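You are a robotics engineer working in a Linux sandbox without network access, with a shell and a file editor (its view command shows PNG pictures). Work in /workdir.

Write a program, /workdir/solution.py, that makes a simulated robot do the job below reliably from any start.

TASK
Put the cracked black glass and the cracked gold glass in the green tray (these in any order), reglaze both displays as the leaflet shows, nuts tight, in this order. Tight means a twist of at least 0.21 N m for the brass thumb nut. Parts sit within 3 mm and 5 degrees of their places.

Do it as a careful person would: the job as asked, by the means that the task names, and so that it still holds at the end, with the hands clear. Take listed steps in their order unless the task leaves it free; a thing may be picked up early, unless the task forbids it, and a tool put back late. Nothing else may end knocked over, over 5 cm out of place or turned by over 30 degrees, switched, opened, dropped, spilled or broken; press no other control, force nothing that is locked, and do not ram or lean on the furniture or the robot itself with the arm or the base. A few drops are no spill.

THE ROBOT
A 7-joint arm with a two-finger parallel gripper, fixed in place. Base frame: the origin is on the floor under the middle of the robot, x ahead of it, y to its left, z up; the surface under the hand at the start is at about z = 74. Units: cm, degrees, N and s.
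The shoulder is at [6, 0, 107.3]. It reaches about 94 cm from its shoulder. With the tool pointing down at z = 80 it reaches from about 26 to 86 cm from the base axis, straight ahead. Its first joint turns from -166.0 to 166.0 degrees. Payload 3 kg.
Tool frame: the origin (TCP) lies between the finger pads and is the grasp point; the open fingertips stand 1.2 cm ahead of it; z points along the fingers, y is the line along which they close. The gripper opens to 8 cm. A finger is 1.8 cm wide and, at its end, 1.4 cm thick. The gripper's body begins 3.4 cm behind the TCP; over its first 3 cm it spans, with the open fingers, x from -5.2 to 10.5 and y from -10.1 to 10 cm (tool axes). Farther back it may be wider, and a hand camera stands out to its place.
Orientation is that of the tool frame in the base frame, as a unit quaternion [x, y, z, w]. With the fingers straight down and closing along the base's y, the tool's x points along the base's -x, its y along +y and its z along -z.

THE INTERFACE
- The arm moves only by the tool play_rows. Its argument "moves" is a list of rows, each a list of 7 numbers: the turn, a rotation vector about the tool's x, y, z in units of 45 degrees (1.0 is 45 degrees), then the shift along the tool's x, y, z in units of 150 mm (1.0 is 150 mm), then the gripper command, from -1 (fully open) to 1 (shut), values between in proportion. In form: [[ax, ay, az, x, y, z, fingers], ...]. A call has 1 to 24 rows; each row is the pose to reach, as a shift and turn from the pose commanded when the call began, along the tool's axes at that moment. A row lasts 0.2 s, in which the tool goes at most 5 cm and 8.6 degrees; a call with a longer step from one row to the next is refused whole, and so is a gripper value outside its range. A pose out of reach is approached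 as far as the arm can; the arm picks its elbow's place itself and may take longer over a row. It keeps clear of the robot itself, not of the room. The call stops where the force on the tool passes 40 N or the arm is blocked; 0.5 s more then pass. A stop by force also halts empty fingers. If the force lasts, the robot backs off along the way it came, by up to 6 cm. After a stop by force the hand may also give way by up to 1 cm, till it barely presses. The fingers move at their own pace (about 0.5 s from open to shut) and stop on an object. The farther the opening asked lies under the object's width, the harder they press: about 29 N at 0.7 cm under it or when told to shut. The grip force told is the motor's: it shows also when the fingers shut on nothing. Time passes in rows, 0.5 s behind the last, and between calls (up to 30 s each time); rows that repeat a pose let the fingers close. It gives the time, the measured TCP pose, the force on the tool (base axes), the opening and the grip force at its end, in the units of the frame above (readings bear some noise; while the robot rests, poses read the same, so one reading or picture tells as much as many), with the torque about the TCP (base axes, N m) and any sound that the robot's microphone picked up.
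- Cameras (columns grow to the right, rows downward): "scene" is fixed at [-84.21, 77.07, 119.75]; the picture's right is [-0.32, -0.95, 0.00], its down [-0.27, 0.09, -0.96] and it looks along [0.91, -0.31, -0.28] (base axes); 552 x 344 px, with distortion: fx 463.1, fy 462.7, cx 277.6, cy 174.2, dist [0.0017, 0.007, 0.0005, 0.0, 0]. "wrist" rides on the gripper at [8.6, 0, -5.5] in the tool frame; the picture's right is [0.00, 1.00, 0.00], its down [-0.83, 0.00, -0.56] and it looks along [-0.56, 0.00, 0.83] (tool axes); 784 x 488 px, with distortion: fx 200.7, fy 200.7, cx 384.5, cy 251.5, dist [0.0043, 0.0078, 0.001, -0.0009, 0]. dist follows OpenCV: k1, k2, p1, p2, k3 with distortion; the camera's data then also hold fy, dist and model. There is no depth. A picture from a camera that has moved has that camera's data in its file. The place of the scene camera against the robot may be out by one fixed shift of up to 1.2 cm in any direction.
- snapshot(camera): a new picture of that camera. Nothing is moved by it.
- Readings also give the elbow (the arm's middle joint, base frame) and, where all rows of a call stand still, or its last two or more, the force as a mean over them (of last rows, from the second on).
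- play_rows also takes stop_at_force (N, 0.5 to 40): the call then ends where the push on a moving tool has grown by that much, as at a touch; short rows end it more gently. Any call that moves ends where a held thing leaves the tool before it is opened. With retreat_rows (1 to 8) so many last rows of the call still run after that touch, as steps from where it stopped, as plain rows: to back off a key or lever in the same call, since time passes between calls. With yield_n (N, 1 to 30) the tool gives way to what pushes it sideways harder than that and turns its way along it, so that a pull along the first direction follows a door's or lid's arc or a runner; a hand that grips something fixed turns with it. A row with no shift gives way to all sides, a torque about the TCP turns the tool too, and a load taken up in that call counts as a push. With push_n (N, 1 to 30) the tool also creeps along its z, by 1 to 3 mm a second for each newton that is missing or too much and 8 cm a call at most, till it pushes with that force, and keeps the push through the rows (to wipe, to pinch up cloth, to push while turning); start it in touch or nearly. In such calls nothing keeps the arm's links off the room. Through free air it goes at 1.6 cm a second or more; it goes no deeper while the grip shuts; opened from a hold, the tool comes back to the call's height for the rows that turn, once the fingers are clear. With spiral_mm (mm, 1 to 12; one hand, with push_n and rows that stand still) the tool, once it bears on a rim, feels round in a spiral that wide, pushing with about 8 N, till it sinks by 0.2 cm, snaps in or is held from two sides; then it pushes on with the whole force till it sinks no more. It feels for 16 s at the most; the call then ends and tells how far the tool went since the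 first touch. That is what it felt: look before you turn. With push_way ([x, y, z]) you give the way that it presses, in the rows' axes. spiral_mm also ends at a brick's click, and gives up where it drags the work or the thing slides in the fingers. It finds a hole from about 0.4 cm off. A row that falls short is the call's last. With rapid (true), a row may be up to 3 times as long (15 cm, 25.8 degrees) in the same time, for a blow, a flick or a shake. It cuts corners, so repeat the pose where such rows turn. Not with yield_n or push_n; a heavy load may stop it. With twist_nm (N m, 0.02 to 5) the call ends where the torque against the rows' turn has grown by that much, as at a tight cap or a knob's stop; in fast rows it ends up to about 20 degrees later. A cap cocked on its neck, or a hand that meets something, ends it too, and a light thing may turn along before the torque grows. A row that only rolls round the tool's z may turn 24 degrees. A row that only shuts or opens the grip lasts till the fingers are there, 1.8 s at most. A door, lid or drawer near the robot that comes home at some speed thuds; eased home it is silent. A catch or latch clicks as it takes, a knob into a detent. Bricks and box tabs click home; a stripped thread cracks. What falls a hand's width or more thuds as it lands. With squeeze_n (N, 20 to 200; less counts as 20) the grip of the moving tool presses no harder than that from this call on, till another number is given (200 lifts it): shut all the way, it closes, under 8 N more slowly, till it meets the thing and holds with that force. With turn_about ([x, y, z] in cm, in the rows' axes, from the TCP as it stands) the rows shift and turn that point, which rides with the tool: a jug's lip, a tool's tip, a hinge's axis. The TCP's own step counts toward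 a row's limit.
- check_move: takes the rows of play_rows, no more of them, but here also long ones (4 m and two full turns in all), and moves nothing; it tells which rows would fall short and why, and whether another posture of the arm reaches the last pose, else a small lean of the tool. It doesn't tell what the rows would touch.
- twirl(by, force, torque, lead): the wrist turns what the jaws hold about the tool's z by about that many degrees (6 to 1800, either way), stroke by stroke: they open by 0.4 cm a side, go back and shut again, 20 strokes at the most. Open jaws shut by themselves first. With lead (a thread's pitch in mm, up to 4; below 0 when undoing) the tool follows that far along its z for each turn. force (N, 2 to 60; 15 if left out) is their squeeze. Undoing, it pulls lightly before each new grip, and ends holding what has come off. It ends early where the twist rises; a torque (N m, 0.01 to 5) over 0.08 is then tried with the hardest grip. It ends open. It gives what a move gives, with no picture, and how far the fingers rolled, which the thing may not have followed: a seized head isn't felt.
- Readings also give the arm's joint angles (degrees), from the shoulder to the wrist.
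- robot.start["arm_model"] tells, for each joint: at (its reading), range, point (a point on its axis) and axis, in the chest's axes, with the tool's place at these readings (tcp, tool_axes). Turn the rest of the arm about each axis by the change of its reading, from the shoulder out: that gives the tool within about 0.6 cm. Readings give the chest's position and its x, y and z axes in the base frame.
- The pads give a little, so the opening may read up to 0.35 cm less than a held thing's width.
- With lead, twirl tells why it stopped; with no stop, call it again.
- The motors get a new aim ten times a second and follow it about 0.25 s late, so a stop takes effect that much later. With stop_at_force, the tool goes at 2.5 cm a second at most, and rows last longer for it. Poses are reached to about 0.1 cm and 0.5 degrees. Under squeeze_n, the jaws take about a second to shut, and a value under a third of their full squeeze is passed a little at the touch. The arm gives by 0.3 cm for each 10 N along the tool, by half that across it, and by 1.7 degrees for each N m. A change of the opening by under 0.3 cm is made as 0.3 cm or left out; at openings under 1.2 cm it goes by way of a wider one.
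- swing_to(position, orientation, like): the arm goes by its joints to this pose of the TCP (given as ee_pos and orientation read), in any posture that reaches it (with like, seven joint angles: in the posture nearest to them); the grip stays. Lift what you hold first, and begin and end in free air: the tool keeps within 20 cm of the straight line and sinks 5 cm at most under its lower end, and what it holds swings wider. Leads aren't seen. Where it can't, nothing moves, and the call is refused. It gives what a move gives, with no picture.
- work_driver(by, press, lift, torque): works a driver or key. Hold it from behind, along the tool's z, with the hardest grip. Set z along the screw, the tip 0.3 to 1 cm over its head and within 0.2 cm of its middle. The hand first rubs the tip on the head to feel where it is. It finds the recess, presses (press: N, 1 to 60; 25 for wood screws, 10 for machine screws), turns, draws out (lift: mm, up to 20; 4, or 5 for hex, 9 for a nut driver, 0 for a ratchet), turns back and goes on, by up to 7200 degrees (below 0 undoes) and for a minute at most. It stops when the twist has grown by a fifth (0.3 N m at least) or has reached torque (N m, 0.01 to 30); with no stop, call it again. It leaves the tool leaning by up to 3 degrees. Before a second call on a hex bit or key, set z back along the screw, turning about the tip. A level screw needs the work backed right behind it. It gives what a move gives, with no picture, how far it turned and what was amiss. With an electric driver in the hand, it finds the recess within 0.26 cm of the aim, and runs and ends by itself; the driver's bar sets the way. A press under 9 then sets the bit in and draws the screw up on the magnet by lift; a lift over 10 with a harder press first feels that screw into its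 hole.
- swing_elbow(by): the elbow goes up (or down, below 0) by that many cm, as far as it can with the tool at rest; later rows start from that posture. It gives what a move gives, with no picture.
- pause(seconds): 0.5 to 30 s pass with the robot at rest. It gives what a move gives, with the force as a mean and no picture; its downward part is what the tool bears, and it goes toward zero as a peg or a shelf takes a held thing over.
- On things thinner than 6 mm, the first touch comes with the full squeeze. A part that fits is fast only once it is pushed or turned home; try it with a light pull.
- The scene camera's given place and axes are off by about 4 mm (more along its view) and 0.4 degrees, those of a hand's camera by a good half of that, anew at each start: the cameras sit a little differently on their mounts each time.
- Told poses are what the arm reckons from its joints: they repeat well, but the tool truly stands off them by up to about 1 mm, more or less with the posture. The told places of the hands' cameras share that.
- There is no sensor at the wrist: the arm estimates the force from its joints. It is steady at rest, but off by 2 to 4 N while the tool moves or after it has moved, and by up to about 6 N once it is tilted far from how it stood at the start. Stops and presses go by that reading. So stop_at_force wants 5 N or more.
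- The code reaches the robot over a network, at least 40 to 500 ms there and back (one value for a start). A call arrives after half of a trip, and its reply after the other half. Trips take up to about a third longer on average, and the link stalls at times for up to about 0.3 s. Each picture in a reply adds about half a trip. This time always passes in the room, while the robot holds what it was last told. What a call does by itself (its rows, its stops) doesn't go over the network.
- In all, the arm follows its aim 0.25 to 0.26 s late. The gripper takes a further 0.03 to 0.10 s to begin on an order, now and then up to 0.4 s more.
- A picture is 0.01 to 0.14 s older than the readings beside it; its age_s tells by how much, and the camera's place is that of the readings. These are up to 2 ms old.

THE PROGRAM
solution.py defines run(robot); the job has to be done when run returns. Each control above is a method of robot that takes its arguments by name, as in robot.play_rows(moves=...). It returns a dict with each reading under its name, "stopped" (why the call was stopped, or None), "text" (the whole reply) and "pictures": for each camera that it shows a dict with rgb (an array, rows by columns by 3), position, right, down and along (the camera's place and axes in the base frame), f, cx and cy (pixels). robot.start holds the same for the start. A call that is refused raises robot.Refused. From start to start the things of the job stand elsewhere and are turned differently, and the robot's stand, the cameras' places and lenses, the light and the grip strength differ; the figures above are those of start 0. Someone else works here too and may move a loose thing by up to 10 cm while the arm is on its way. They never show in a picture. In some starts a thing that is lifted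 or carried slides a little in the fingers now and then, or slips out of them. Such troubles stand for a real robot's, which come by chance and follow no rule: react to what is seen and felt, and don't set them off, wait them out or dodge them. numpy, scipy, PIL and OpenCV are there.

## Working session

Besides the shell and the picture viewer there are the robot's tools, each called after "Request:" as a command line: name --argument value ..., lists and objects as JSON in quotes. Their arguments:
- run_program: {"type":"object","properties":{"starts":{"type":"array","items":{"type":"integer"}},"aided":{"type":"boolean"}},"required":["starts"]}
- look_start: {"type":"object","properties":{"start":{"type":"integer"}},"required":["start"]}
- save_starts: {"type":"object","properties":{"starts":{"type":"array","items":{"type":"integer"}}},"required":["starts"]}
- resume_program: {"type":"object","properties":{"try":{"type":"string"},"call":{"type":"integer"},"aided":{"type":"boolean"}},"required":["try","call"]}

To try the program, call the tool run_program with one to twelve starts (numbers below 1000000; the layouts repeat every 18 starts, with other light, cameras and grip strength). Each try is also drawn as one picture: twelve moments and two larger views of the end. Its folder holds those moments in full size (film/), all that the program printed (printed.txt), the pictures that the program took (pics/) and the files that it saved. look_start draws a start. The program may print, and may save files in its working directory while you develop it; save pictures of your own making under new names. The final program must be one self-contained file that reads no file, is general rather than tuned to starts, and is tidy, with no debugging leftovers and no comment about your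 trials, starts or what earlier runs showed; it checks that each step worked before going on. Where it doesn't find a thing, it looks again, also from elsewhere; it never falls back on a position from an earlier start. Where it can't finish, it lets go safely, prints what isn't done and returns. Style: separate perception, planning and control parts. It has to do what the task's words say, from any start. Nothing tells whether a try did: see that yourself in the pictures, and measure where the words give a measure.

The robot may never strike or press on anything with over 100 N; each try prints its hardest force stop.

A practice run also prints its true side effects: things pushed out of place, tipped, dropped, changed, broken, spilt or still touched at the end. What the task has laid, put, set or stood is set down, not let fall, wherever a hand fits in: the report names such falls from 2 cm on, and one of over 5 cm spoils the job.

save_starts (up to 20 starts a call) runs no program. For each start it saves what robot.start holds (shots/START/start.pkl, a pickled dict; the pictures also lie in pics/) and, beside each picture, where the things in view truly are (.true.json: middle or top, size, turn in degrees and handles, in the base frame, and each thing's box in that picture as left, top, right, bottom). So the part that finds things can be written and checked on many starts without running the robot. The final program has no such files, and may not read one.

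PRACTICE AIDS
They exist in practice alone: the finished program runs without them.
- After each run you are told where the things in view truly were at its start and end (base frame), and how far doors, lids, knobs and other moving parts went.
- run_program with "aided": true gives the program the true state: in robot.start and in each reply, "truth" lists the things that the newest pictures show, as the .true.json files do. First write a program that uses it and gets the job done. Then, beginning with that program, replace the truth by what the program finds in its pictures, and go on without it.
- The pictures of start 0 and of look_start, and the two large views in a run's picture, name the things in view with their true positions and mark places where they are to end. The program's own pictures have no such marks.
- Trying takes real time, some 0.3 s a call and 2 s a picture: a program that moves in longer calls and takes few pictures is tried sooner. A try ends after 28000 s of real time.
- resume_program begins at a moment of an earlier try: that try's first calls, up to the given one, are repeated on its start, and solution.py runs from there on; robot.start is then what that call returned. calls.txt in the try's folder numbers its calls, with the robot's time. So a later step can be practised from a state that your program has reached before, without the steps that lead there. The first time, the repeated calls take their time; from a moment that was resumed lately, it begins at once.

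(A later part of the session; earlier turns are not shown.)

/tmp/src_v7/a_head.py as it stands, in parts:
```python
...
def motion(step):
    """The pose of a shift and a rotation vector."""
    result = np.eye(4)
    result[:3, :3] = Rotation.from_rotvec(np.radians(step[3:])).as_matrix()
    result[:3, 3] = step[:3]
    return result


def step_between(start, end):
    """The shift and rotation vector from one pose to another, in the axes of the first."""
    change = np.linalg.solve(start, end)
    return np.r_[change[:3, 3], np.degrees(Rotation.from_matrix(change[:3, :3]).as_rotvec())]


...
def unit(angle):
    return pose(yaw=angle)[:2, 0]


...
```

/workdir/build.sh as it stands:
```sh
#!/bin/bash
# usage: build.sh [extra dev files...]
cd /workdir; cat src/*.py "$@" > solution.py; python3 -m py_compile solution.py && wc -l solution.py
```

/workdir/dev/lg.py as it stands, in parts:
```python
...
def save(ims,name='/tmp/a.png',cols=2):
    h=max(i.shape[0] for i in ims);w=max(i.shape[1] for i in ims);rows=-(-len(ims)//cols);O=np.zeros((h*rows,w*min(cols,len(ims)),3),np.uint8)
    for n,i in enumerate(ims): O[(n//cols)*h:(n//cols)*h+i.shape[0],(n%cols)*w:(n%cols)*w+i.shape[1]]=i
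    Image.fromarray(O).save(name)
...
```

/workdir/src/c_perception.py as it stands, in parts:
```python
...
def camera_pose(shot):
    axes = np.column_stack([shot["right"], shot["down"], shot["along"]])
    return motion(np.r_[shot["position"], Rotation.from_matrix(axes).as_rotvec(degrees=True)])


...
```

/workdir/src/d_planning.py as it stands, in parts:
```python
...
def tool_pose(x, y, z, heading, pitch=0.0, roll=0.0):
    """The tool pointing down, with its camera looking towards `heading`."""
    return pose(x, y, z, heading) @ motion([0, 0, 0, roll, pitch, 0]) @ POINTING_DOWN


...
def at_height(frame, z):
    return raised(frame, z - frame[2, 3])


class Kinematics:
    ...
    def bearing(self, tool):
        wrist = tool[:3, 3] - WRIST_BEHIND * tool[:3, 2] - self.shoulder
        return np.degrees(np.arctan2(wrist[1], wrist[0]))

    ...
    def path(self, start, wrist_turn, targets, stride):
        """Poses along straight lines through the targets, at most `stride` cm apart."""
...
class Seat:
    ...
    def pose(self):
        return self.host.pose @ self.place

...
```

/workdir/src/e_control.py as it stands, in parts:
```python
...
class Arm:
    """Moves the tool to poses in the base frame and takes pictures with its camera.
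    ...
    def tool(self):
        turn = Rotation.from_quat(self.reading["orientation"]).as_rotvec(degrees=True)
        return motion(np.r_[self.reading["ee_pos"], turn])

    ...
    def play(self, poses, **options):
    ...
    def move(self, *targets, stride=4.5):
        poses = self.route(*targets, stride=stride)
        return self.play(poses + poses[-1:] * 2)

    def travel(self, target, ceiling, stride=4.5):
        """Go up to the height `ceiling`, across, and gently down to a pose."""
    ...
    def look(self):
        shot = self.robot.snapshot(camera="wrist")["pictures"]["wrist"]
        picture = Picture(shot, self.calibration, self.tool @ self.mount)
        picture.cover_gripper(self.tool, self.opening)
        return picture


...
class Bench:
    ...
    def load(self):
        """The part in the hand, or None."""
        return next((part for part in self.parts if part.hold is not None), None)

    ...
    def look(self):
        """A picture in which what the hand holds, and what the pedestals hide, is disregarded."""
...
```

Request:
resume_program --try "069_start700" --call 3

```text
start 700: the program ran to its end; ended at 12 s after 11 calls; force stops 0; side effects: none; picture: runs/075_start700/film.png
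truly, at the start (base frame, cm): cracked black glass middle [9.5, 57.2, 76.8], turned -50.0 degrees; scrap top [25.1, 69.7, 74.4], turned -43.0 degrees; cracked gold glass middle [15.4, 50.1, 76.8], turned -50.0 degrees; bare display middle [8.3, 56.2, 76.6], turned -50.0 degrees; new white glass middle [40.8, 21.0, 76.6], turned -31.0 degrees; orange press pad middle [-0.4, 61.9, 76.7], turned -36.0 degrees; black guide bar middle [49.5, 56.4, 74.7], turned 109.0 degrees; bare display middle [14.2, 49.1, 76.6], turned -50.0 degrees; new white glass middle [48.7, 16.3, 76.6], turned -31.0 degrees; orange press pad middle [9.3, 75.3, 76.7], turned -71.0 degrees; black guide bar middle [28.9, 32.3, 74.7], turned 140.0 degrees; clear press plate middle [61.4, 31.6, 75.7], turned -45.0 degrees; brass thumb nut middle [57.0, 13.2, 74.7], turned -40.0 degrees; brass thumb nut middle [52.6, 9.0, 74.7], turned 116.0 degrees; press pad rest middle [-0.4, 61.9, 75.2], turned -36.0 degrees
truly, at the end (base frame, cm): cracked black glass middle [9.5, 57.2, 76.8], turned -50.0 degrees; scrap top [25.1, 69.7, 74.4], turned -43.0 degrees; cracked gold glass middle [15.4, 50.1, 76.8], turned -50.0 degrees; bare display middle [8.3, 56.2, 76.6], turned -50.0 degrees; new white glass middle [40.8, 21.0, 76.6], turned -31.0 degrees; orange press pad middle [-0.4, 61.9, 76.7], turned -36.0 degrees; black guide bar middle [49.5, 56.4, 74.7], turned 109.0 degrees; bare display middle [14.2, 49.1, 76.6], turned -50.0 degrees; new white glass middle [48.7, 16.3, 76.6], turned -31.0 degrees; orange press pad middle [9.3, 75.3, 76.7], turned -71.0 degrees; black guide bar middle [28.9, 32.3, 74.7], turned 140.0 degrees; clear press plate middle [61.4, 31.6, 75.7], turned -45.0 degrees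; brass thumb nut middle [57.0, 13.2, 74.7], turned -40.0 degrees; brass thumb nut middle [52.6, 9.0, 74.7], turned 116.0 degrees; display rest middle [11.2, 52.6, 75.2], turned -50.0 degrees; press pad rest middle [-0.4, 61.9, 75.2], turned -36.0 degrees
start [-12.7  35.2 109.1] [55.5, -47.3, 52.1, 140.4, 36.7, 76.5, 86.7] [-10.61, -12.59, 132.49] 2.4 None chest axes: [[1.0, 0.0, 0.0], [0.0, 1.0, 0.0], [0.0, 0.0, 1.0]]
refused it found no way there; nothing moved
refused it found no way there; nothing moved
travel [ -5.2  37.  107.4] [17.7, -87.2, 58.7, 139.8, 63.4, 107.5, 45.3] [-26.0, -2.79, 113.11] 5.5 the arm fell short chest axes: [[1.0, -0.0001, 0.0], [0.0001, 1.0, 0.0], [0.0, 0.0, 1.0]]
travel [ -5.3  37.  107.4] [17.7, -87.3, 58.7, 139.7, 63.4, 107.5, 45.4] [-26.0, -2.79, 113.11] 6.5 the arm fell short chest axes: [[1.0, 0.0, 0.0], [0.0, 1.0, 0.0], [0.0, 0.0, 1.0]]
travel [ -5.3  37.  107.4] [17.7, -87.2, 58.7, 139.7, 63.4, 107.5, 45.4] [-26.0, -2.79, 113.11] 7.4 the arm fell short chest axes: [[1.0, 0.0, 0.0], [0.0, 1.0, 0.0], [0.0, 0.0, 1.0]]
travel [ -5.3  37.  107.4] [17.7, -87.2, 58.7, 139.7, 63.4, 107.5, 45.4] [-26.0, -2.79, 113.11] 8.4 the arm fell short chest axes: [[1.0, 0.0, 0.0], [0.0, 1.0, 0.0], [0.0, 0.0, 1.0]]
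travel [ -5.3  37.  107.4] [17.7, -87.2, 58.7, 139.7, 63.4, 107.5, 45.4] [-26.0, -2.79, 113.11] 9.4 the arm fell short chest axes: [[1.0, 0.0, 0.0], [0.0, 1.0, 0.0], [0.0, 0.0, 1.0]]
travel [ -5.3  37.  107.4] [17.7, -87.2, 58.7, 139.7, 63.4, 107.5, 45.4] [-26.0, -2.79, 113.11] 10.3 the arm fell short chest axes: [[1.0, 0.0, 0.0], [0.0, 1.0, 0.0], [0.0, 0.0, 1.0]]
travel [ -5.3  37.  107.4] [17.7, -87.2, 58.7, 139.7, 63.4, 107.5, 45.4] [-26.0, -2.79, 113.11] 11.3 the arm fell short chest axes: [[1.0, 0.0, 0.0], [0.0, 1.0, 0.0], [0.0, 0.0, 1.0]]
elbow [ -5.3  37.  107.4] [17.7, -87.2, 58.7, 139.7, 63.4, 107.5, 45.4] [-26.0, -2.79, 113.11] 12.2 None chest axes: [[1.0, 0.0, 0.0], [0.0, 1.0, 0.0], [0.0, 0.0, 1.0]]
```

View /workdir/runs/075_start700/film.png

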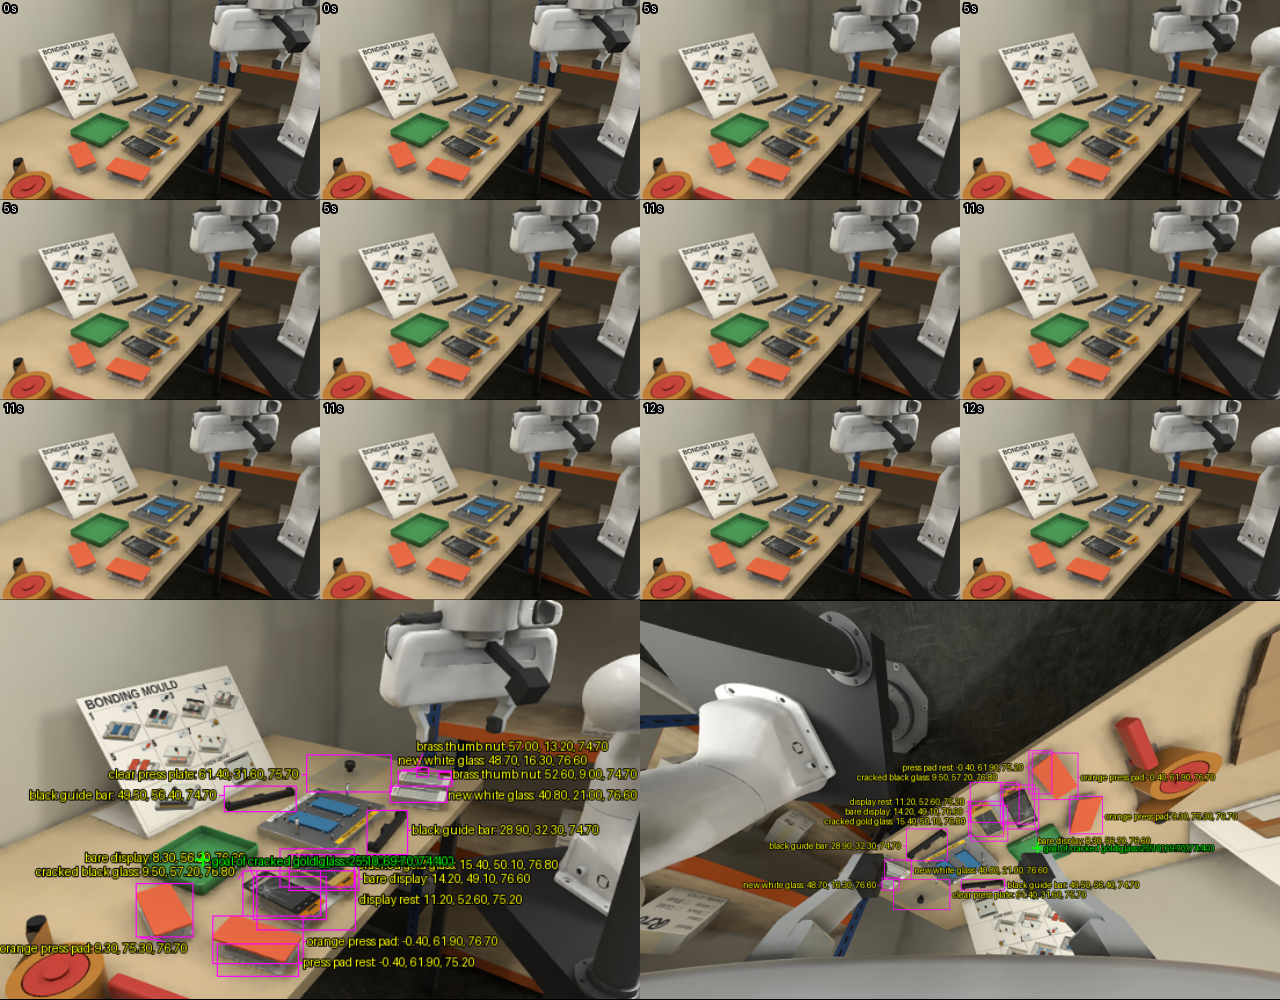

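```bash
cd /workdir && cat > /tmp/t1.py <<'E'

def run(robot):
    st = robot.start; st.setdefault('arm_model', dict(point=[[5.97, 0, 0]]))
    if 'wrist' not in (st.get('pictures') or {}): st['pictures'] = robot.snapshot(camera='wrist')['pictures']
    arm = Arm(robot)
    def show(n, r=None): print(n, arm.tool[:3, 3].round(1), arm.reading['joint angles'], arm.reading['elbow'], arm.reading['t'], r, [l[:150] for l in arm.reading['text'].split('\n') if 'short' in l or 'elbow went' in l])
    show('start')
    b = arm.kinematics.bearing(arm.tool)
    for r in (45, 50, 55):
        show('out', arm.move(pose(6, yaw=b) @ tool_pose(r, 0, 109, -b)))
    arm.reading = robot.swing_elbow(by=30); arm.aim = arm.tool; show('elbow')
    for b in (105, 90, 75, 60):
        show('round', arm.move(pose(6, yaw=b) @ tool_pose(55, 0, 109, -b)))
    arm.reading = robot.swing_elbow(by=30); arm.aim = arm.tool; show('elbow')
    for t in (tool_pose(35, 47, 98, 50), tool_pose(-5, 60, 90, 50), tool_pose(57, 13, 90, 50), tool_pose(15, 33, 90, 50), tool_pose(40, 0, 90, 50),tool_pose(15, 33, 90, 140), tool_pose(40, 0, 90, 50)):
        show('travel', arm.travel(t, 90))
    arm.reading = robot.swing_elbow(by=30); arm.aim = arm.tool; show('elbow')
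    try:
        t = arm.tool; b = arm.kinematics.bearing(t)
        arm.reading = robot.swing_to(position=t[:3, 3].tolist(), orientation=Rotation.from_matrix(t[:3, :3]).as_quat().tolist(), like=[b, -10, 0, 135, 0, 55, b - 50]); arm.aim = arm.tool; show('swing')
    except robot.Refused as e: print('refused', e)
E
./build.sh /tmp/t1.py
```

```text
1916 solution.py
```

Request:
resume_program --try "069_start700" --call 3

```text
start 700: the program ran to its end; ended at 23 s after 19 calls; force stops 0; side effects: none; picture: runs/076_start700/film.png
truly, at the start (base frame, cm): cracked black glass middle [9.5, 57.2, 76.8], turned -50.0 degrees; scrap top [25.1, 69.7, 74.4], turned -43.0 degrees; cracked gold glass middle [15.4, 50.1, 76.8], turned -50.0 degrees; bare display middle [8.3, 56.2, 76.6], turned -50.0 degrees; new white glass middle [40.8, 21.0, 76.6], turned -31.0 degrees; orange press pad middle [-0.4, 61.9, 76.7], turned -36.0 degrees; black guide bar middle [49.5, 56.4, 74.7], turned 109.0 degrees; bare display middle [14.2, 49.1, 76.6], turned -50.0 degrees; new white glass middle [48.7, 16.3, 76.6], turned -31.0 degrees; orange press pad middle [9.3, 75.3, 76.7], turned -71.0 degrees; black guide bar middle [28.9, 32.3, 74.7], turned 140.0 degrees; clear press plate middle [61.4, 31.6, 75.7], turned -45.0 degrees; brass thumb nut middle [57.0, 13.2, 74.7], turned -40.0 degrees; brass thumb nut middle [52.6, 9.0, 74.7], turned 116.0 degrees; press pad rest middle [-0.4, 61.9, 75.2], turned -36.0 degrees
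truly, at the end (base frame, cm): cracked black glass middle [9.5, 57.2, 76.8], turned -50.0 degrees; scrap top [25.1, 69.7, 74.4], turned -43.0 degrees; cracked gold glass middle [15.4, 50.1, 76.8], turned -50.0 degrees; bare display middle [8.3, 56.2, 76.6], turned -50.0 degrees; new white glass middle [40.8, 21.0, 76.6], turned -31.0 degrees; orange press pad middle [-0.4, 61.9, 76.7], turned -36.0 degrees; black guide bar middle [49.5, 56.4, 74.7], turned 109.0 degrees; bare display middle [14.2, 49.1, 76.6], turned -50.0 degrees; new white glass middle [48.7, 16.3, 76.6], turned -31.0 degrees; orange press pad middle [9.3, 75.3, 76.7], turned -71.0 degrees; black guide bar middle [28.9, 32.3, 74.7], turned 140.0 degrees; clear press plate middle [61.4, 31.6, 75.7], turned -45.0 degrees; brass thumb nut middle [57.0, 13.2, 74.7], turned -40.0 degrees; brass thumb nut middle [52.6, 9.0, 74.7], turned 116.0 degrees; display rest middle [11.2, 52.6, 75.2], turned -50.0 degrees; press pad rest middle [-0.4, 61.9, 75.2], turned -36.0 degrees
.5] [-22.8, 10.11, 118.81] 12.2 the arm fell short ["out of reach, approached as far as the arm can: row 1 (row 1: the arm would meet the robot's body; short by 1.2 cm and 0.0 degrees)"]
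round [ -6.2  53.4 109. ] [-4.6, -73.7, 70.4, 110.7, 67.4, 101.7, 59.5] [-22.8, 10.11, 118.81] 13.0 the arm fell short ["out of reach, approached as far as the arm can: row 1 (row 1: the arm would meet the robot's body; short by 1.4 cm and 0.0 degrees)"]
elbow [ -6.2  53.4 109. ] [-4.6, -73.7, 70.4, 110.7, 67.4, 101.7, 59.5] [-22.8, 10.11, 118.81] 13.9 None []
travel [ -6.2  53.4 109. ] [-4.6, -73.7, 70.4, 110.7, 67.4, 101.7, 59.5] [-22.8, 10.11, 118.81] 14.8 the arm fell short ["out of reach, approached as far as the arm can: row 2 (row 2: the arm would meet the robot's body; short by 1.3 cm and 1.0 degrees)"]
travel [ -6.2  53.4 109. ] [-4.6, -73.7, 70.4, 110.7, 67.4, 101.7, 59.5] [-22.8, 10.11, 118.81] 15.8 the arm fell short ["out of reach, approached as far as the arm can: row 2 (row 2: the arm would meet the robot's body; short by 0.9 cm and 2.0 degrees)"]
travel [  1.1  48.7 106.8] [-6.8, -85.7, 65.1, 123.3, 72.2, 107.8, 40.3] [-24.09, 11.11, 113.2] 17.4 the arm fell short ["out of reach, approached as far as the arm can: row 5 (row 5: the arm would meet the robot's body; short by 3.4 cm and 2.0 degrees)"]
travel [  2.3  47.4 105.4] [-7.2, -90.1, 64.6, 126.8, 74.4, 109.9, 33.6] [-24.39, 11.42, 110.79] 18.6 the arm fell short ["out of reach, approached as far as the arm can: row 3 (row 3: the arm would meet the robot's body; short by 1.8 cm and 3.0 degrees)"]
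travel [  2.3  47.4 105.4] [-7.2, -90.0, 64.6, 126.7, 74.4, 109.9, 33.7] [-24.39, 11.42, 110.79] 19.6 the arm fell short ["out of reach, approached as far as the arm can: row 2 (row 2: the arm would meet the robot's body; short by 1.4 cm and 1.0 degrees)"]
travel [  2.3  47.4 105.4] [-7.2, -90.0, 64.6, 126.7, 74.4, 109.9, 33.7] [-24.39, 11.42, 110.79] 20.6 the arm fell short ["out of reach, approached as far as the arm can: row 2 (row 2: the arm would meet the robot's body; short by 0.5 cm and 2.0 degrees)"]
travel [  2.3  47.4 105.4] [-7.2, -90.0, 64.6, 126.7, 74.4, 109.9, 33.7] [-24.39, 11.42, 110.79] 21.6 the arm fell short ["out of reach, approached as far as the arm can: row 2 (row 2: the arm would meet the robot's body; short by 1.4 cm and 1.0 degrees)"]
elbow [  2.3  47.4 105.4] [-7.2, -90.0, 64.6, 126.7, 74.4, 109.9, 33.7] [-24.39, 11.42, 110.79] 22.4 None []
refused it found no way there; nothing moved
```

```bash
cd /workdir && cut -c1-260 runs/076_start700/printed.txt | head -9; python3 - <<'E'
exec(open('/workdir/dev/lg.py').read())
s=pickle.load(open('/workdir/shots/700/start.pkl','rb'))
print(s.keys()); print(s['text'])
E
```

```text
start [-12.7  35.2 109.1] [55.5, -47.3, 52.1, 140.4, 36.7, 76.5, 86.7] [-10.61, -12.59, 132.49] 2.4 None []
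out [-15.1  39.8 109. ] [38.0, -52.2, 64.0, 131.1, 45.9, 81.9, 81.2] [-16.5, -8.09, 129.51] 4.3 None []
out [-17.4  44.2 109. ] [24.5, -58.5, 70.9, 121.4, 53.7, 88.1, 78.4] [-20.49, -3.5, 126.08] 6.0 None []
out [-19.7  48.6 109. ] [15.4, -58.3, 76.6, 111.7, 55.9, 89.4, 80.1] [-21.1, 0.91, 125.5] 7.4 None []
elbow [-19.7  48.6 109. ] [15.4, -58.3, 76.6, 111.7, 55.9, 89.4, 80.1] [-21.1, 0.91, 125.5] 8.3 None []
round [ -8.2  53.2 109. ] [-2.4, -72.5, 71.0, 110.3, 66.7, 100.7, 62.2] [-23.0, 9.0, 119.39] 10.5 None []
round [ -6.2  53.4 109. ] [-4.6, -73.7, 70.4, 110.7, 67.5, 101.7, 59.6] [-22.8, 10.11, 118.81] 11.4 the arm fell short ["out of reach, approached as far as the arm can: row 2 (row 2: the arm would meet the robot's body; short by 1.0 cm and 0.0 degrees)"]
round [ -6.2  53.4 109. ] [-4.6, -73.7, 70.4, 110.8, 67.4, 101.7, 59.5] [-22.8, 10.11, 118.81] 12.2 the arm fell short ["out of reach, approached as far as the arm can: row 1 (row 1: the arm would meet the robot's body; short by 1.2 cm and 0.0 degrees)"]
round [ -6.2  53.4 109. ] [-4.6, -73.7, 70.4, 110.7, 67.4, 101.7, 59.5] [-22.8, 10.11, 118.81] 13.0 the arm fell short ["out of reach, approached as far as the arm can: row 1 (row 1: the arm would meet the robot's body; short by 1.4 cm and 0.0 degrees)"]
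dict_keys(['stopped', 'text', 't', 'ee_pos', 'orientation', 'wrist_force', 'ft_torque', 'grip_width', 'gripper_force', 'joint angles', 'elbow', 'chest position', 'chest axes', 'pictures', 'arm_model'])
t: 0.0
ee_pos: [-12.71, 35.24, 109.12]
orientation: [0.0, 1.0, -0.001, 0.0]
wrist_force: [0.0, 0.0, 0.0]
ft_torque: [0.0, 0.0, 0.0]
grip_width: 8.02
gripper_force: 0.1
joint angles: [55.5, -47.3, 52.1, 140.4, 36.7, 76.5, 86.7]
elbow: [-10.61, -12.59, 132.49]
chest position: [-0.02, -0.01, 107.29]
chest axes: [[1.0, 0.0004, 0.0], [-0.0004, 1.0, 0.0], [0.0, 0.0, 1.0]]
```

View /workdir/shots/700/pics/000_wrist.png

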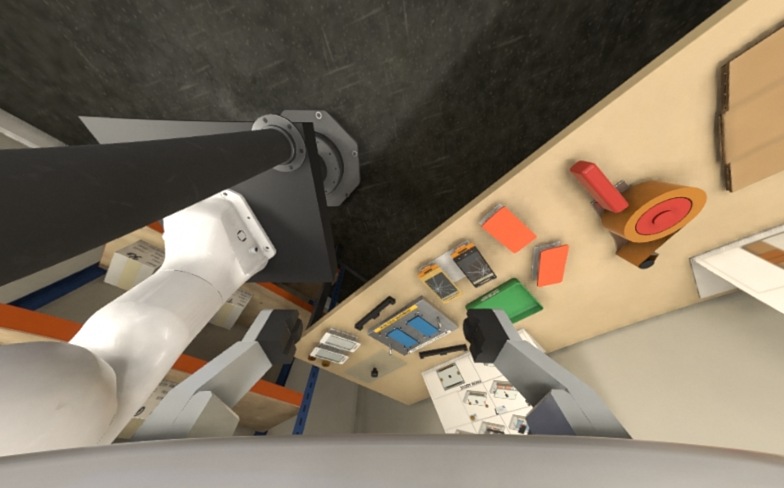

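```bash
cd /workdir && cat > /tmp/t1.py <<'E'

def run(robot):
    st = robot.start; st.setdefault('arm_model', dict(point=[[5.97, 0, 0]]))
    if 'wrist' not in (st.get('pictures') or {}): st['pictures'] = robot.snapshot(camera='wrist')['pictures']
    arm = Arm(robot); out = open('o.txt', 'w')
    def show(n, r=None): print(n, arm.tool[:3, 3].round(1), arm.reading['joint angles'], arm.reading['elbow'], r, [l[-80:] for l in arm.reading['text'].split('\n') if 'short' in l or 'elbow went' in l], file=out, flush=True)
    def swing(t, like=None):
        try:
            arm.reading = robot.swing_to(position=t[:3, 3].tolist(), orientation=Rotation.from_matrix(t[:3, :3]).as_quat().tolist(), **(dict(like=like) if like else {})); arm.aim = arm.tool; show('swing'); return True
        except robot.Refused as e: print('refused', t[:3, 3].round(), like, e, file=out, flush=True)
    show('start')
    for t in (tool_pose(5, 45, 109, 0), tool_pose(35, 47, 98, 50), tool_pose(-12.7, 35.2, 109, 60)):
        s = step_between(arm.tool, t); print(robot.check_move(moves=[[*map(float, s[3:] / 45), *map(float, s[:3] / 15), -1.0]])['text'][-500:], file=out, flush=True)
    for h in (30, 60, 90):
        show('turn', arm.move(tool_pose(-12.7, 35.2, 109, h)))
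    arm.reading = robot.swing_elbow(by=30); arm.aim = arm.tool; show('elbow')
    swing(pose(6, yaw=90) @ tool_pose(48, 0, 109, 0), [90, -10, 0, 135, 0, 55, 0]) or swing(pose(6, yaw=90) @ tool_pose(48, 0, 109, 0))
    for t in (tool_pose(35, 47, 98, 50), tool_pose(-5, 60, 90, 50), tool_pose(57, 13, 90, 50)):
        show('travel', arm.travel(t, 90))
E
./build.sh /tmp/t1.py
```

```text
1914 solution.py
```

Request:
resume_program --try "069_start700" --call 3

```text
start 700: the program ran to its end; ended at 16 s after 13 calls; force stops 0; side effects: none; picture: runs/077_start700/film.png
truly, at the start (base frame, cm): cracked black glass middle [9.5, 57.2, 76.8], turned -50.0 degrees; scrap top [25.1, 69.7, 74.4], turned -43.0 degrees; cracked gold glass middle [15.4, 50.1, 76.8], turned -50.0 degrees; bare display middle [8.3, 56.2, 76.6], turned -50.0 degrees; new white glass middle [40.8, 21.0, 76.6], turned -31.0 degrees; orange press pad middle [-0.4, 61.9, 76.7], turned -36.0 degrees; black guide bar middle [49.5, 56.4, 74.7], turned 109.0 degrees; bare display middle [14.2, 49.1, 76.6], turned -50.0 degrees; new white glass middle [48.7, 16.3, 76.6], turned -31.0 degrees; orange press pad middle [9.3, 75.3, 76.7], turned -71.0 degrees; black guide bar middle [28.9, 32.3, 74.7], turned 140.0 degrees; clear press plate middle [61.4, 31.6, 75.7], turned -45.0 degrees; brass thumb nut middle [57.0, 13.2, 74.7], turned -40.0 degrees; brass thumb nut middle [52.6, 9.0, 74.7], turned 116.0 degrees; press pad rest middle [-0.4, 61.9, 75.2], turned -36.0 degrees
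truly, at the end (base frame, cm): cracked black glass middle [9.5, 57.2, 76.8], turned -50.0 degrees; scrap top [25.1, 69.7, 74.4], turned -43.0 degrees; cracked gold glass middle [15.4, 50.1, 76.8], turned -50.0 degrees; bare display middle [8.3, 56.2, 76.6], turned -50.0 degrees; new white glass middle [40.8, 21.0, 76.6], turned -31.0 degrees; orange press pad middle [-0.4, 61.9, 76.7], turned -36.0 degrees; black guide bar middle [49.5, 56.4, 74.7], turned 109.0 degrees; bare display middle [14.2, 49.1, 76.6], turned -50.0 degrees; new white glass middle [48.7, 16.3, 76.6], turned -31.0 degrees; orange press pad middle [9.3, 75.3, 76.7], turned -71.0 degrees; black guide bar middle [28.9, 32.3, 74.7], turned 140.0 degrees; clear press plate middle [61.4, 31.6, 75.7], turned -45.0 degrees; brass thumb nut middle [57.0, 13.2, 74.7], turned -40.0 degrees; brass thumb nut middle [52.6, 9.0, 74.7], turned 116.0 degrees; display rest middle [11.2, 52.6, 75.2], turned -50.0 degrees; press pad rest middle [-0.4, 61.9, 75.2], turned -36.0 degrees
```

```bash
cd /workdir && cat runs/077*/o.txt
```

```text
start [-12.7  35.2 109.1] [55.5, -47.3, 52.1, 140.4, 36.7, 76.5, 86.7] [-10.61, -12.59, 132.49] None []
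would fall short: row 1 (row 1: the arm would meet the robot's body; short by 13.1 cm and 0.0 degrees; another posture of the arm reaches the last pose)
would fall short: row 1 (row 1: the arm would meet the robot's body; short by 43.2 cm and 43.0 degrees; another posture of the arm reaches the last pose)
every row is in reach
turn [-12.7  35.2 109. ] [59.9, -43.7, 49.4, 141.1, 33.3, 73.8, 59.8] [-8.39, -12.38, 133.8] None []
turn [-12.7  35.2 109. ] [60.0, -43.9, 49.4, 141.3, 33.4, 73.6, 29.7] [-8.41, -12.49, 133.82] None []
turn [-12.7  35.2 109. ] [59.8, -44.0, 49.6, 141.2, 33.4, 73.9, -0.4] [-8.51, -12.51, 133.8] None []
elbow [-12.7  35.2 109. ] [59.8, -44.0, 49.6, 141.2, 33.4, 73.9, -0.4] [-8.51, -12.51, 133.8] None []
refused [  6.  48. 109.] [90, -10, 0, 135, 0, 55, 0] it found no way there; nothing moved
refused [  6.  48. 109.] None it found no way there; nothing moved
travel [ -5.2  37.1 107.3] [21.1, -81.6, 59.6, 140.2, 60.6, 102.2, -28.7] [-25.19, -4.41, 116.11] the arm fell short [" 5 (row 5: the arm would meet the robot's body; short by 3.9 cm and 3.0 degrees)"]
travel [ -5.2  37.1 107.3] [21.1, -81.6, 59.5, 140.2, 60.6, 102.2, -28.6] [-25.2, -4.39, 116.01] the arm fell short [" 2 (row 2: the arm would meet the robot's body; short by 1.2 cm and 1.0 degrees)"]
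travel [ -5.2  37.1 107.3] [21.1, -81.6, 59.5, 140.2, 60.6, 102.2, -28.6] [-25.2, -4.39, 116.01] the arm fell short [" 2 (row 2: the arm would meet the robot's body; short by 1.4 cm and 1.0 degrees)"]
```

```bash
cd /workdir && cat > /tmp/t1.py <<'E'

def run(robot):
    st = robot.start; st.setdefault('arm_model', dict(point=[[5.97, 0, 0]]))
    if 'wrist' not in (st.get('pictures') or {}): st['pictures'] = robot.snapshot(camera='wrist')['pictures']
    arm = Arm(robot); out = open('o.txt', 'w')
    def chk(*ts):
        S = [step_between(arm.tool, t) for t in ts]
        r = robot.check_move(moves=[[*map(float, s[3:] / 45), *map(float, s[:3] / 15), -1.0] for s in S])['text']
        return 'OK' if 'every row' in r else r[17:].replace("the arm would meet the robot's body", 'BODY').replace('another posture of the arm reaches the last pose', 'AP')[:70]
    T = tool_pose(35, 47, 98, 50)
    for z in (85, 95, 109, 120, 130):
        for r in (-6, 0, 12, 25):
            d = unit(118) * r
            w = tool_pose(-12.7 + d[0], 35.2 + d[1], z, 30)
            print(z, r, chk(w, at_height(T, z), T), file=out, flush=True)
    print(arm.move(tool_pose(-15, 45, 112, 60)), arm.move(tool_pose(-15, 45, 112, 90, -35)), arm.reading['joint angles'], file=out, flush=True)
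    arm.look()
E
./build.sh /tmp/t1.py
```

```text
1912 solution.py
```

Request:
resume_program --try "069_start700" --call 3

```text
start 700: the program ran to its end; ended at 11 s after 24 calls; force stops 0; side effects: none; picture: runs/078_start700/film.png
truly, at the start (base frame, cm): cracked black glass middle [9.5, 57.2, 76.8], turned -50.0 degrees; scrap top [25.1, 69.7, 74.4], turned -43.0 degrees; cracked gold glass middle [15.4, 50.1, 76.8], turned -50.0 degrees; bare display middle [8.3, 56.2, 76.6], turned -50.0 degrees; new white glass middle [40.8, 21.0, 76.6], turned -31.0 degrees; orange press pad middle [-0.4, 61.9, 76.7], turned -36.0 degrees; black guide bar middle [49.5, 56.4, 74.7], turned 109.0 degrees; bare display middle [14.2, 49.1, 76.6], turned -50.0 degrees; new white glass middle [48.7, 16.3, 76.6], turned -31.0 degrees; orange press pad middle [9.3, 75.3, 76.7], turned -71.0 degrees; black guide bar middle [28.9, 32.3, 74.7], turned 140.0 degrees; clear press plate middle [61.4, 31.6, 75.7], turned -45.0 degrees; brass thumb nut middle [57.0, 13.2, 74.7], turned -40.0 degrees; brass thumb nut middle [52.6, 9.0, 74.7], turned 116.0 degrees; press pad rest middle [-0.4, 61.9, 75.2], turned -36.0 degrees
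truly, at the end (base frame, cm): cracked black glass middle [9.5, 57.2, 76.8], turned -50.0 degrees; scrap top [25.1, 69.7, 74.4], turned -43.0 degrees; cracked gold glass middle [15.4, 50.1, 76.8], turned -50.0 degrees; bare display middle [8.3, 56.2, 76.6], turned -50.0 degrees; new white glass middle [40.8, 21.0, 76.6], turned -31.0 degrees; orange press pad middle [-0.4, 61.9, 76.7], turned -36.0 degrees; black guide bar middle [49.5, 56.4, 74.7], turned 109.0 degrees; bare display middle [14.2, 49.1, 76.6], turned -50.0 degrees; new white glass middle [48.7, 16.3, 76.6], turned -31.0 degrees; orange press pad middle [9.3, 75.3, 76.7], turned -71.0 degrees; black guide bar middle [28.9, 32.3, 74.7], turned 140.0 degrees; clear press plate middle [61.4, 31.6, 75.7], turned -45.0 degrees; brass thumb nut middle [57.0, 13.2, 74.7], turned -40.0 degrees; brass thumb nut middle [52.6, 9.0, 74.7], turned 116.0 degrees; press pad rest middle [-0.4, 61.9, 75.2], turned -36.0 degrees
```

```bash
cd /workdir && cat runs/078*/o.txt; cp $(ls runs/078*/pics/*wrist.png | tail -1) /tmp/a.png
```

```text
85 -6  row 1, 2, 3 (row 1: BODY; short by 13.7 cm and 17.0 degrees; AP)
85 0  row 2, 3 (row 2: BODY; short by 40.5 cm and 17.0 degrees; AP)
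85 12  row 2, 3 (row 2: BODY; short by 39.9 cm and 15.0 degrees; AP)
85 25  row 2, 3 (row 2: BODY; short by 37.0 cm and 12.0 degrees; AP)
95 -6  row 1, 2, 3 (row 1: BODY; short by 8.6 cm and 17.0 degrees; AP)
95 0  row 2, 3 (row 2: BODY; short by 40.5 cm and 16.0 degrees; AP)
95 12  row 2, 3 (row 2: BODY; short by 38.8 cm and 15.0 degrees; AP)
95 25  row 2, 3 (row 2: BODY; short by 36.8 cm and 12.0 degrees; AP)
109 -6  row 1, 2, 3 (row 1: BODY; short by 4.3 cm and 21.0 degrees; AP)
109 0  row 2, 3 (row 2: BODY; short by 41.8 cm and 17.0 degrees; AP)
109 12  row 2, 3 (row 2: BODY; short by 41.2 cm and 16.0 degrees; AP)
109 25  row 1, 2, 3 (row 1: BODY; short by 1.1 cm and 1.0 degrees; AP)
120 -6  row 1, 2, 3 (row 1: BODY; short by 7.3 cm and 18.0 degrees; AP)
120 0  row 2, 3 (row 2: BODY; short by 44.1 cm and 18.0 degrees; AP)
120 12  row 2, 3 (row 2: BODY; short by 47.3 cm and 17.0 degrees; AP)
120 25  row 1, 2, 3 (row 1: BODY; short by 4.6 cm and 5.0 degrees; AP)
130 -6  row 1, 2, 3 (row 1: BODY; short by 13.0 cm and 18.0 degrees; AP)
130 0  row 1, 2, 3 (row 1: BODY; short by 8.2 cm and 12.0 degrees; AP)
130 12  row 1, 2, 3 (row 1: BODY; short by 1.1 cm and 1.0 degrees; AP)
130 25  row 1, 2, 3 (row 1: BODY; short by 8.7 cm and 8.0 degrees; AP)
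None None [35.9, -79.6, 65.8, 140.9, 76.5, 63.5, -21.1]
```

View /tmp/a.png

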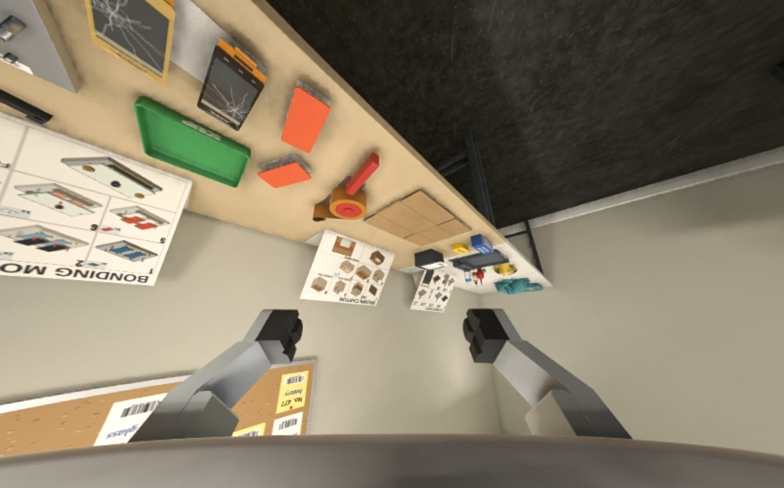

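```bash
cd /workdir && cat > /tmp/t1.py <<'E'

def run(robot):
    st = robot.start; st.setdefault('arm_model', dict(point=[[5.97, 0, 0]]))
    if 'wrist' not in (st.get('pictures') or {}): st['pictures'] = robot.snapshot(camera='wrist')['pictures']
    arm = Arm(robot); out = open('o.txt', 'w')
    for t in (tool_pose(-17, 44, 109, 60), tool_pose(-17, 44, 109, 60, 0, 0) @ pose(yaw=-80), tool_pose(-17, 44, 112, 200), tool_pose(-17, 44, 112, 270), tool_pose(-17, 40, 115, 270, -30), tool_pose(-17, 36, 120, 270, -55)):
        print(arm.move(t), arm.tool[:3, 3], arm.reading['joint angles'], arm.reading['elbow'], file=out, flush=True)
        arm.look()
E
./build.sh /tmp/t1.py
```

```text
1903 solution.py
```

Request:
resume_program --try "069_start700" --call 3

```text
start 700: the program ran to its end; ended at 22 s after 13 calls; force stops 0; side effects: none; picture: runs/079_start700/film.png
truly, at the start (base frame, cm): cracked black glass middle [9.5, 57.2, 76.8], turned -50.0 degrees; scrap top [25.1, 69.7, 74.4], turned -43.0 degrees; cracked gold glass middle [15.4, 50.1, 76.8], turned -50.0 degrees; bare display middle [8.3, 56.2, 76.6], turned -50.0 degrees; new white glass middle [40.8, 21.0, 76.6], turned -31.0 degrees; orange press pad middle [-0.4, 61.9, 76.7], turned -36.0 degrees; black guide bar middle [49.5, 56.4, 74.7], turned 109.0 degrees; bare display middle [14.2, 49.1, 76.6], turned -50.0 degrees; new white glass middle [48.7, 16.3, 76.6], turned -31.0 degrees; orange press pad middle [9.3, 75.3, 76.7], turned -71.0 degrees; black guide bar middle [28.9, 32.3, 74.7], turned 140.0 degrees; clear press plate middle [61.4, 31.6, 75.7], turned -45.0 degrees; brass thumb nut middle [57.0, 13.2, 74.7], turned -40.0 degrees; brass thumb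 nut middle [52.6, 9.0, 74.7], turned 116.0 degrees; press pad rest middle [-0.4, 61.9, 75.2], turned -36.0 degrees
truly, at the end (base frame, cm): cracked black glass middle [9.5, 57.2, 76.8], turned -50.0 degrees; scrap top [25.1, 69.7, 74.4], turned -43.0 degrees; cracked gold glass middle [15.4, 50.1, 76.8], turned -50.0 degrees; bare display middle [8.3, 56.2, 76.6], turned -50.0 degrees; new white glass middle [40.8, 21.0, 76.6], turned -31.0 degrees; orange press pad middle [-0.4, 61.9, 76.7], turned -36.0 degrees; black guide bar middle [49.5, 56.4, 74.7], turned 109.0 degrees; bare display middle [14.2, 49.1, 76.6], turned -50.0 degrees; new white glass middle [48.7, 16.3, 76.6], turned -31.0 degrees; orange press pad middle [9.3, 75.3, 76.7], turned -71.0 degrees; black guide bar middle [28.9, 32.3, 74.7], turned 140.0 degrees; clear press plate middle [61.4, 31.6, 75.7], turned -45.0 degrees; brass thumb nut middle [57.0, 13.2, 74.7], turned -40.0 degrees; brass thumb nut middle [52.6, 9.0, 74.7], turned 116.0 degrees
```

```bash
cd /workdir && cat runs/079*/o.txt; python3 - <<'E'
exec(open('/workdir/dev/lg.py').read())
fs=sorted(glob.glob('/workdir/runs/079*/pics/*wrist.png'))[-4:]
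save([np.asarray(Image.open(f).convert('RGB')) for f in fs])
E
```

```text
None [-17.06  44.   109.01] [24.4, -59.7, 70.3, 121.9, 54.3, 89.0, 17.4] [-20.79, -3.58, 125.7]
None [-16.96  43.98 109.02] [24.4, -59.8, 70.2, 122.0, 54.5, 89.0, -62.7] [-20.79, -3.59, 125.6]
None [-17.02  44.02 112.01] [23.2, -60.4, 67.3, 118.8, 53.7, 93.2, -122.6] [-20.79, -3.2, 125.7]
None [-16.97  43.96 112.01] [23.4, -60.2, 67.4, 118.9, 53.2, 92.8, -192.5] [-20.71, -3.3, 125.8]
None [-16.99  40.01 114.97] [3.7, -62.9, 70.1, 98.8, 50.4, 132.2, -197.8] [-21.3, 6.0, 124.19]
the arm fell short [-17.03  38.35 117.1 ] [-1.8, -61.7, 72.3, 91.6, 47.1, 143.9, -199.7] [-20.39, 8.71, 124.51]
```

View /tmp/a.png

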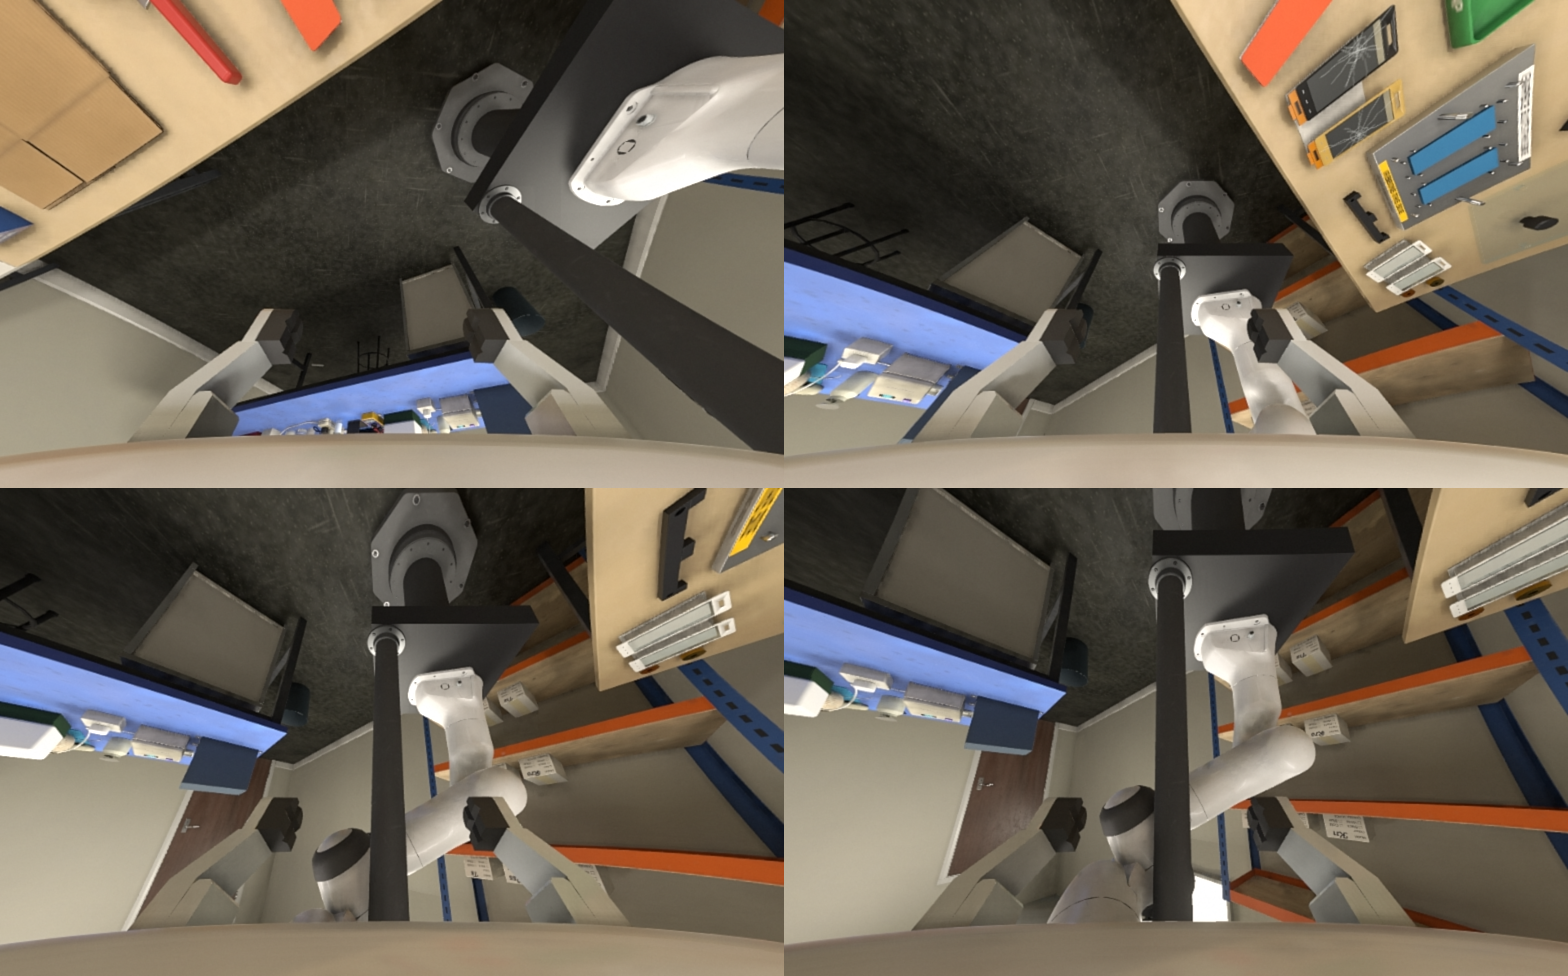

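```bash
cd /workdir && python3 - <<'E'
exec(open('/workdir/dev/lg.py').read())
fs=sorted(glob.glob('/workdir/runs/079*/pics/*wrist.json'))[-4:]+['/workdir/shots/700/pics/000_wrist.json']
px=[(500,205),(1169-784,269),(386,641-488),(1170-784,578-488),(277,143)]
A=[];B=[]
for f,(u,v) in zip(fs,px):
    s=json.load(open(f)); C=camera_pose(s); d=C[:3,:3]@[(u-s['cx'])/s['f'],(v-s['cy'])/s['f'],1]; d/=np.linalg.norm(d); P=np.eye(3)-np.outer(d,d); A.append(P);B.append(P@C[:3,3]); print(C[:3,3],s['f'])
print(np.linalg.lstsq(np.vstack(A),np.concatenate(B),rcond=None))
ims=[np.asarray(Image.open(f'/workdir/shots/{n}/pics/000_wrist.png').convert('RGB')) for n in (918,6,8,902,0,908)]
save([cv2.resize(i,None,fx=.8,fy=.8) for i in ims],cols=3)
E
```

```text
[ -8.98  46.89 117.43] 200.7
[-17.    52.51 117.44] 200.7
[-17.    50.16 115.38] 200.7
[-17.08  48.41 115.68] 200.7
[-21.31  35.25 114.56] 200.7
(array([-16.77,  13.91,  69.19]), array([1.01]), np.int32(3), array([2.23, 2.23, 0.25]))
```

View /tmp/a.png

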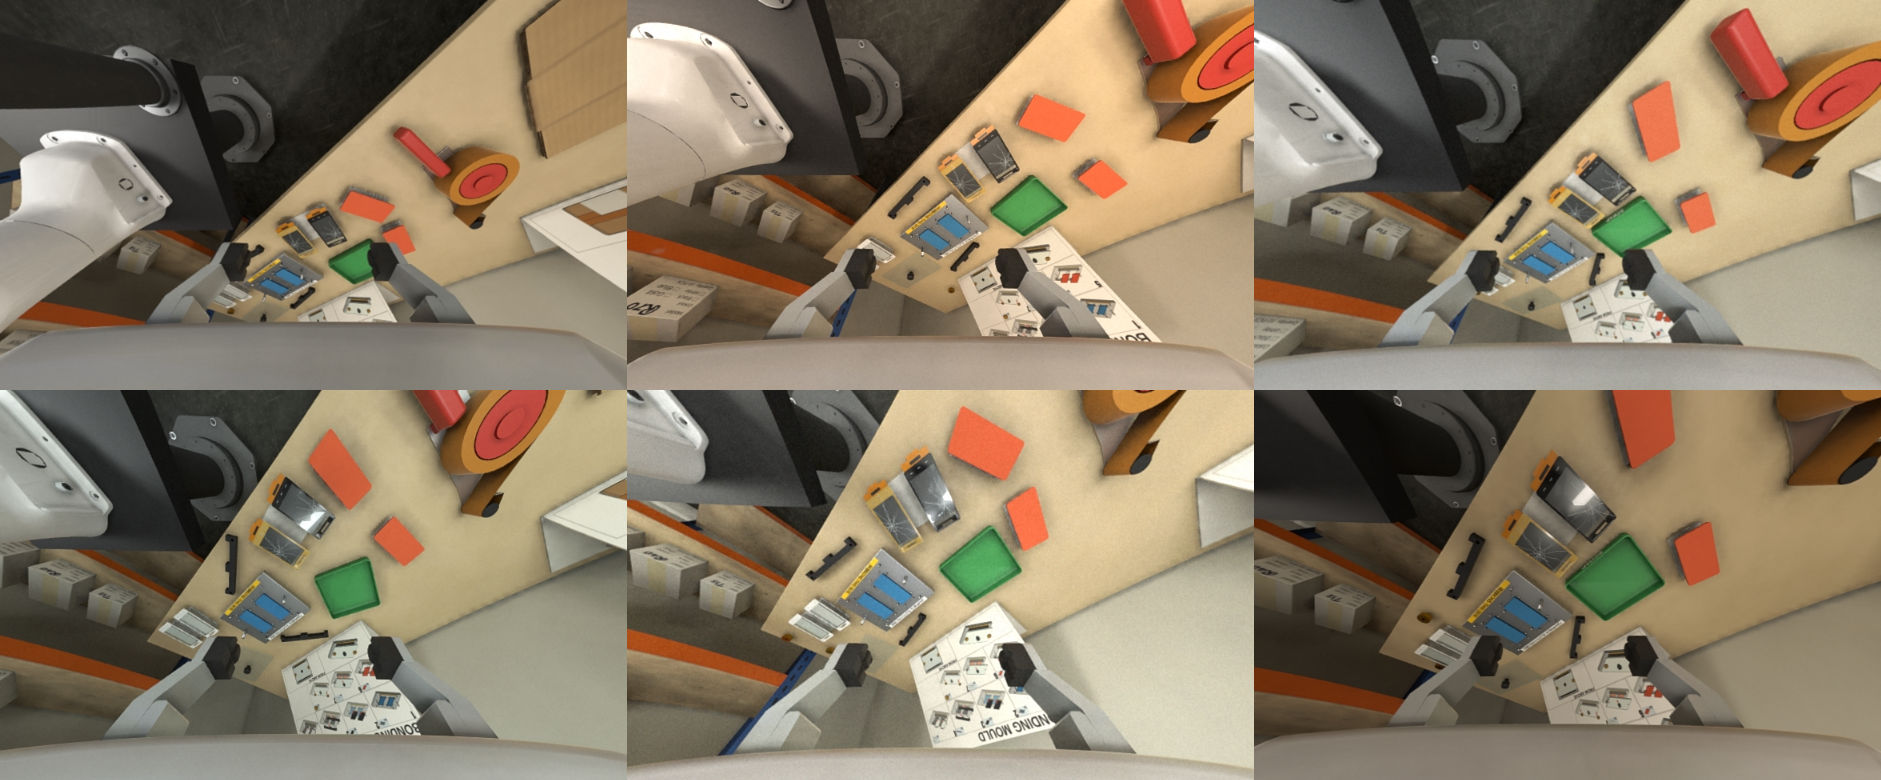

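```bash
cd /workdir && cat > /tmp/t1.py <<'E'

def run(robot):
    st = robot.start; st.setdefault('arm_model', dict(point=[[5.97, 0, 0]]))
    if 'wrist' not in (st.get('pictures') or {}): st['pictures'] = robot.snapshot(camera='wrist')['pictures']
    arm = Arm(robot); out = open('o.txt', 'w')
    def chk(*ts):
        S = [step_between(arm.tool, t) for t in ts]
        r = robot.check_move(moves=[[*map(float, s[3:] / 45), *map(float, s[:3] / 15), -1.0] for s in S])['text']
        return 'OK' if 'every row' in r else r[17:].replace("the arm would meet the robot's body", 'BODY').replace('another posture of the arm reaches the last pose', 'AP')[:110]
    def show(n, r=None): print(n, arm.tool[:3, 3].round(1), arm.reading['joint angles'], arm.reading['elbow'], r, file=out, flush=True)
    good = None
    for h in (90, 45):
      for top, y in ((140, -8), (135, -20), (125, -30), (150, 0)):
        W = [tool_pose(*p, h) for p in ((-25, 38, 112), (-38, 25, 115), (-40, 5, 120), (-28, y - 4, top - 5), (6, y, top), (35, y / 2, top - 10), (45, 10, 112))]
        r = chk(*W); print(h, top, y, r, file=out, flush=True)
        if r == 'OK' and good is None: good = W
    for t in good or ():
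        r = arm.play(arm.kinematics.path(arm.tool, 0, [t], 4.5)) if 0 else None
        s = step_between(arm.tool, t); n = int(max(np.linalg.norm(s[:3]) / 4, np.linalg.norm(s[3:]) / 7)) + 1; a = arm.tool
        show('go', arm.play([a @ motion(s * k / n) for k in range(1, n + 1)] + [t] * 2))
    if good:
        arm.reading = robot.swing_elbow(by=30); arm.aim = arm.tool; show('elbow')
        for t in (tool_pose(35, 47, 98, 50), tool_pose(-5, 60, 90, 50), tool_pose(57, 13, 90, 50)):
            show('travel', arm.travel(t, 90))
E
./build.sh /tmp/t1.py
```

```text
1919 solution.py
```

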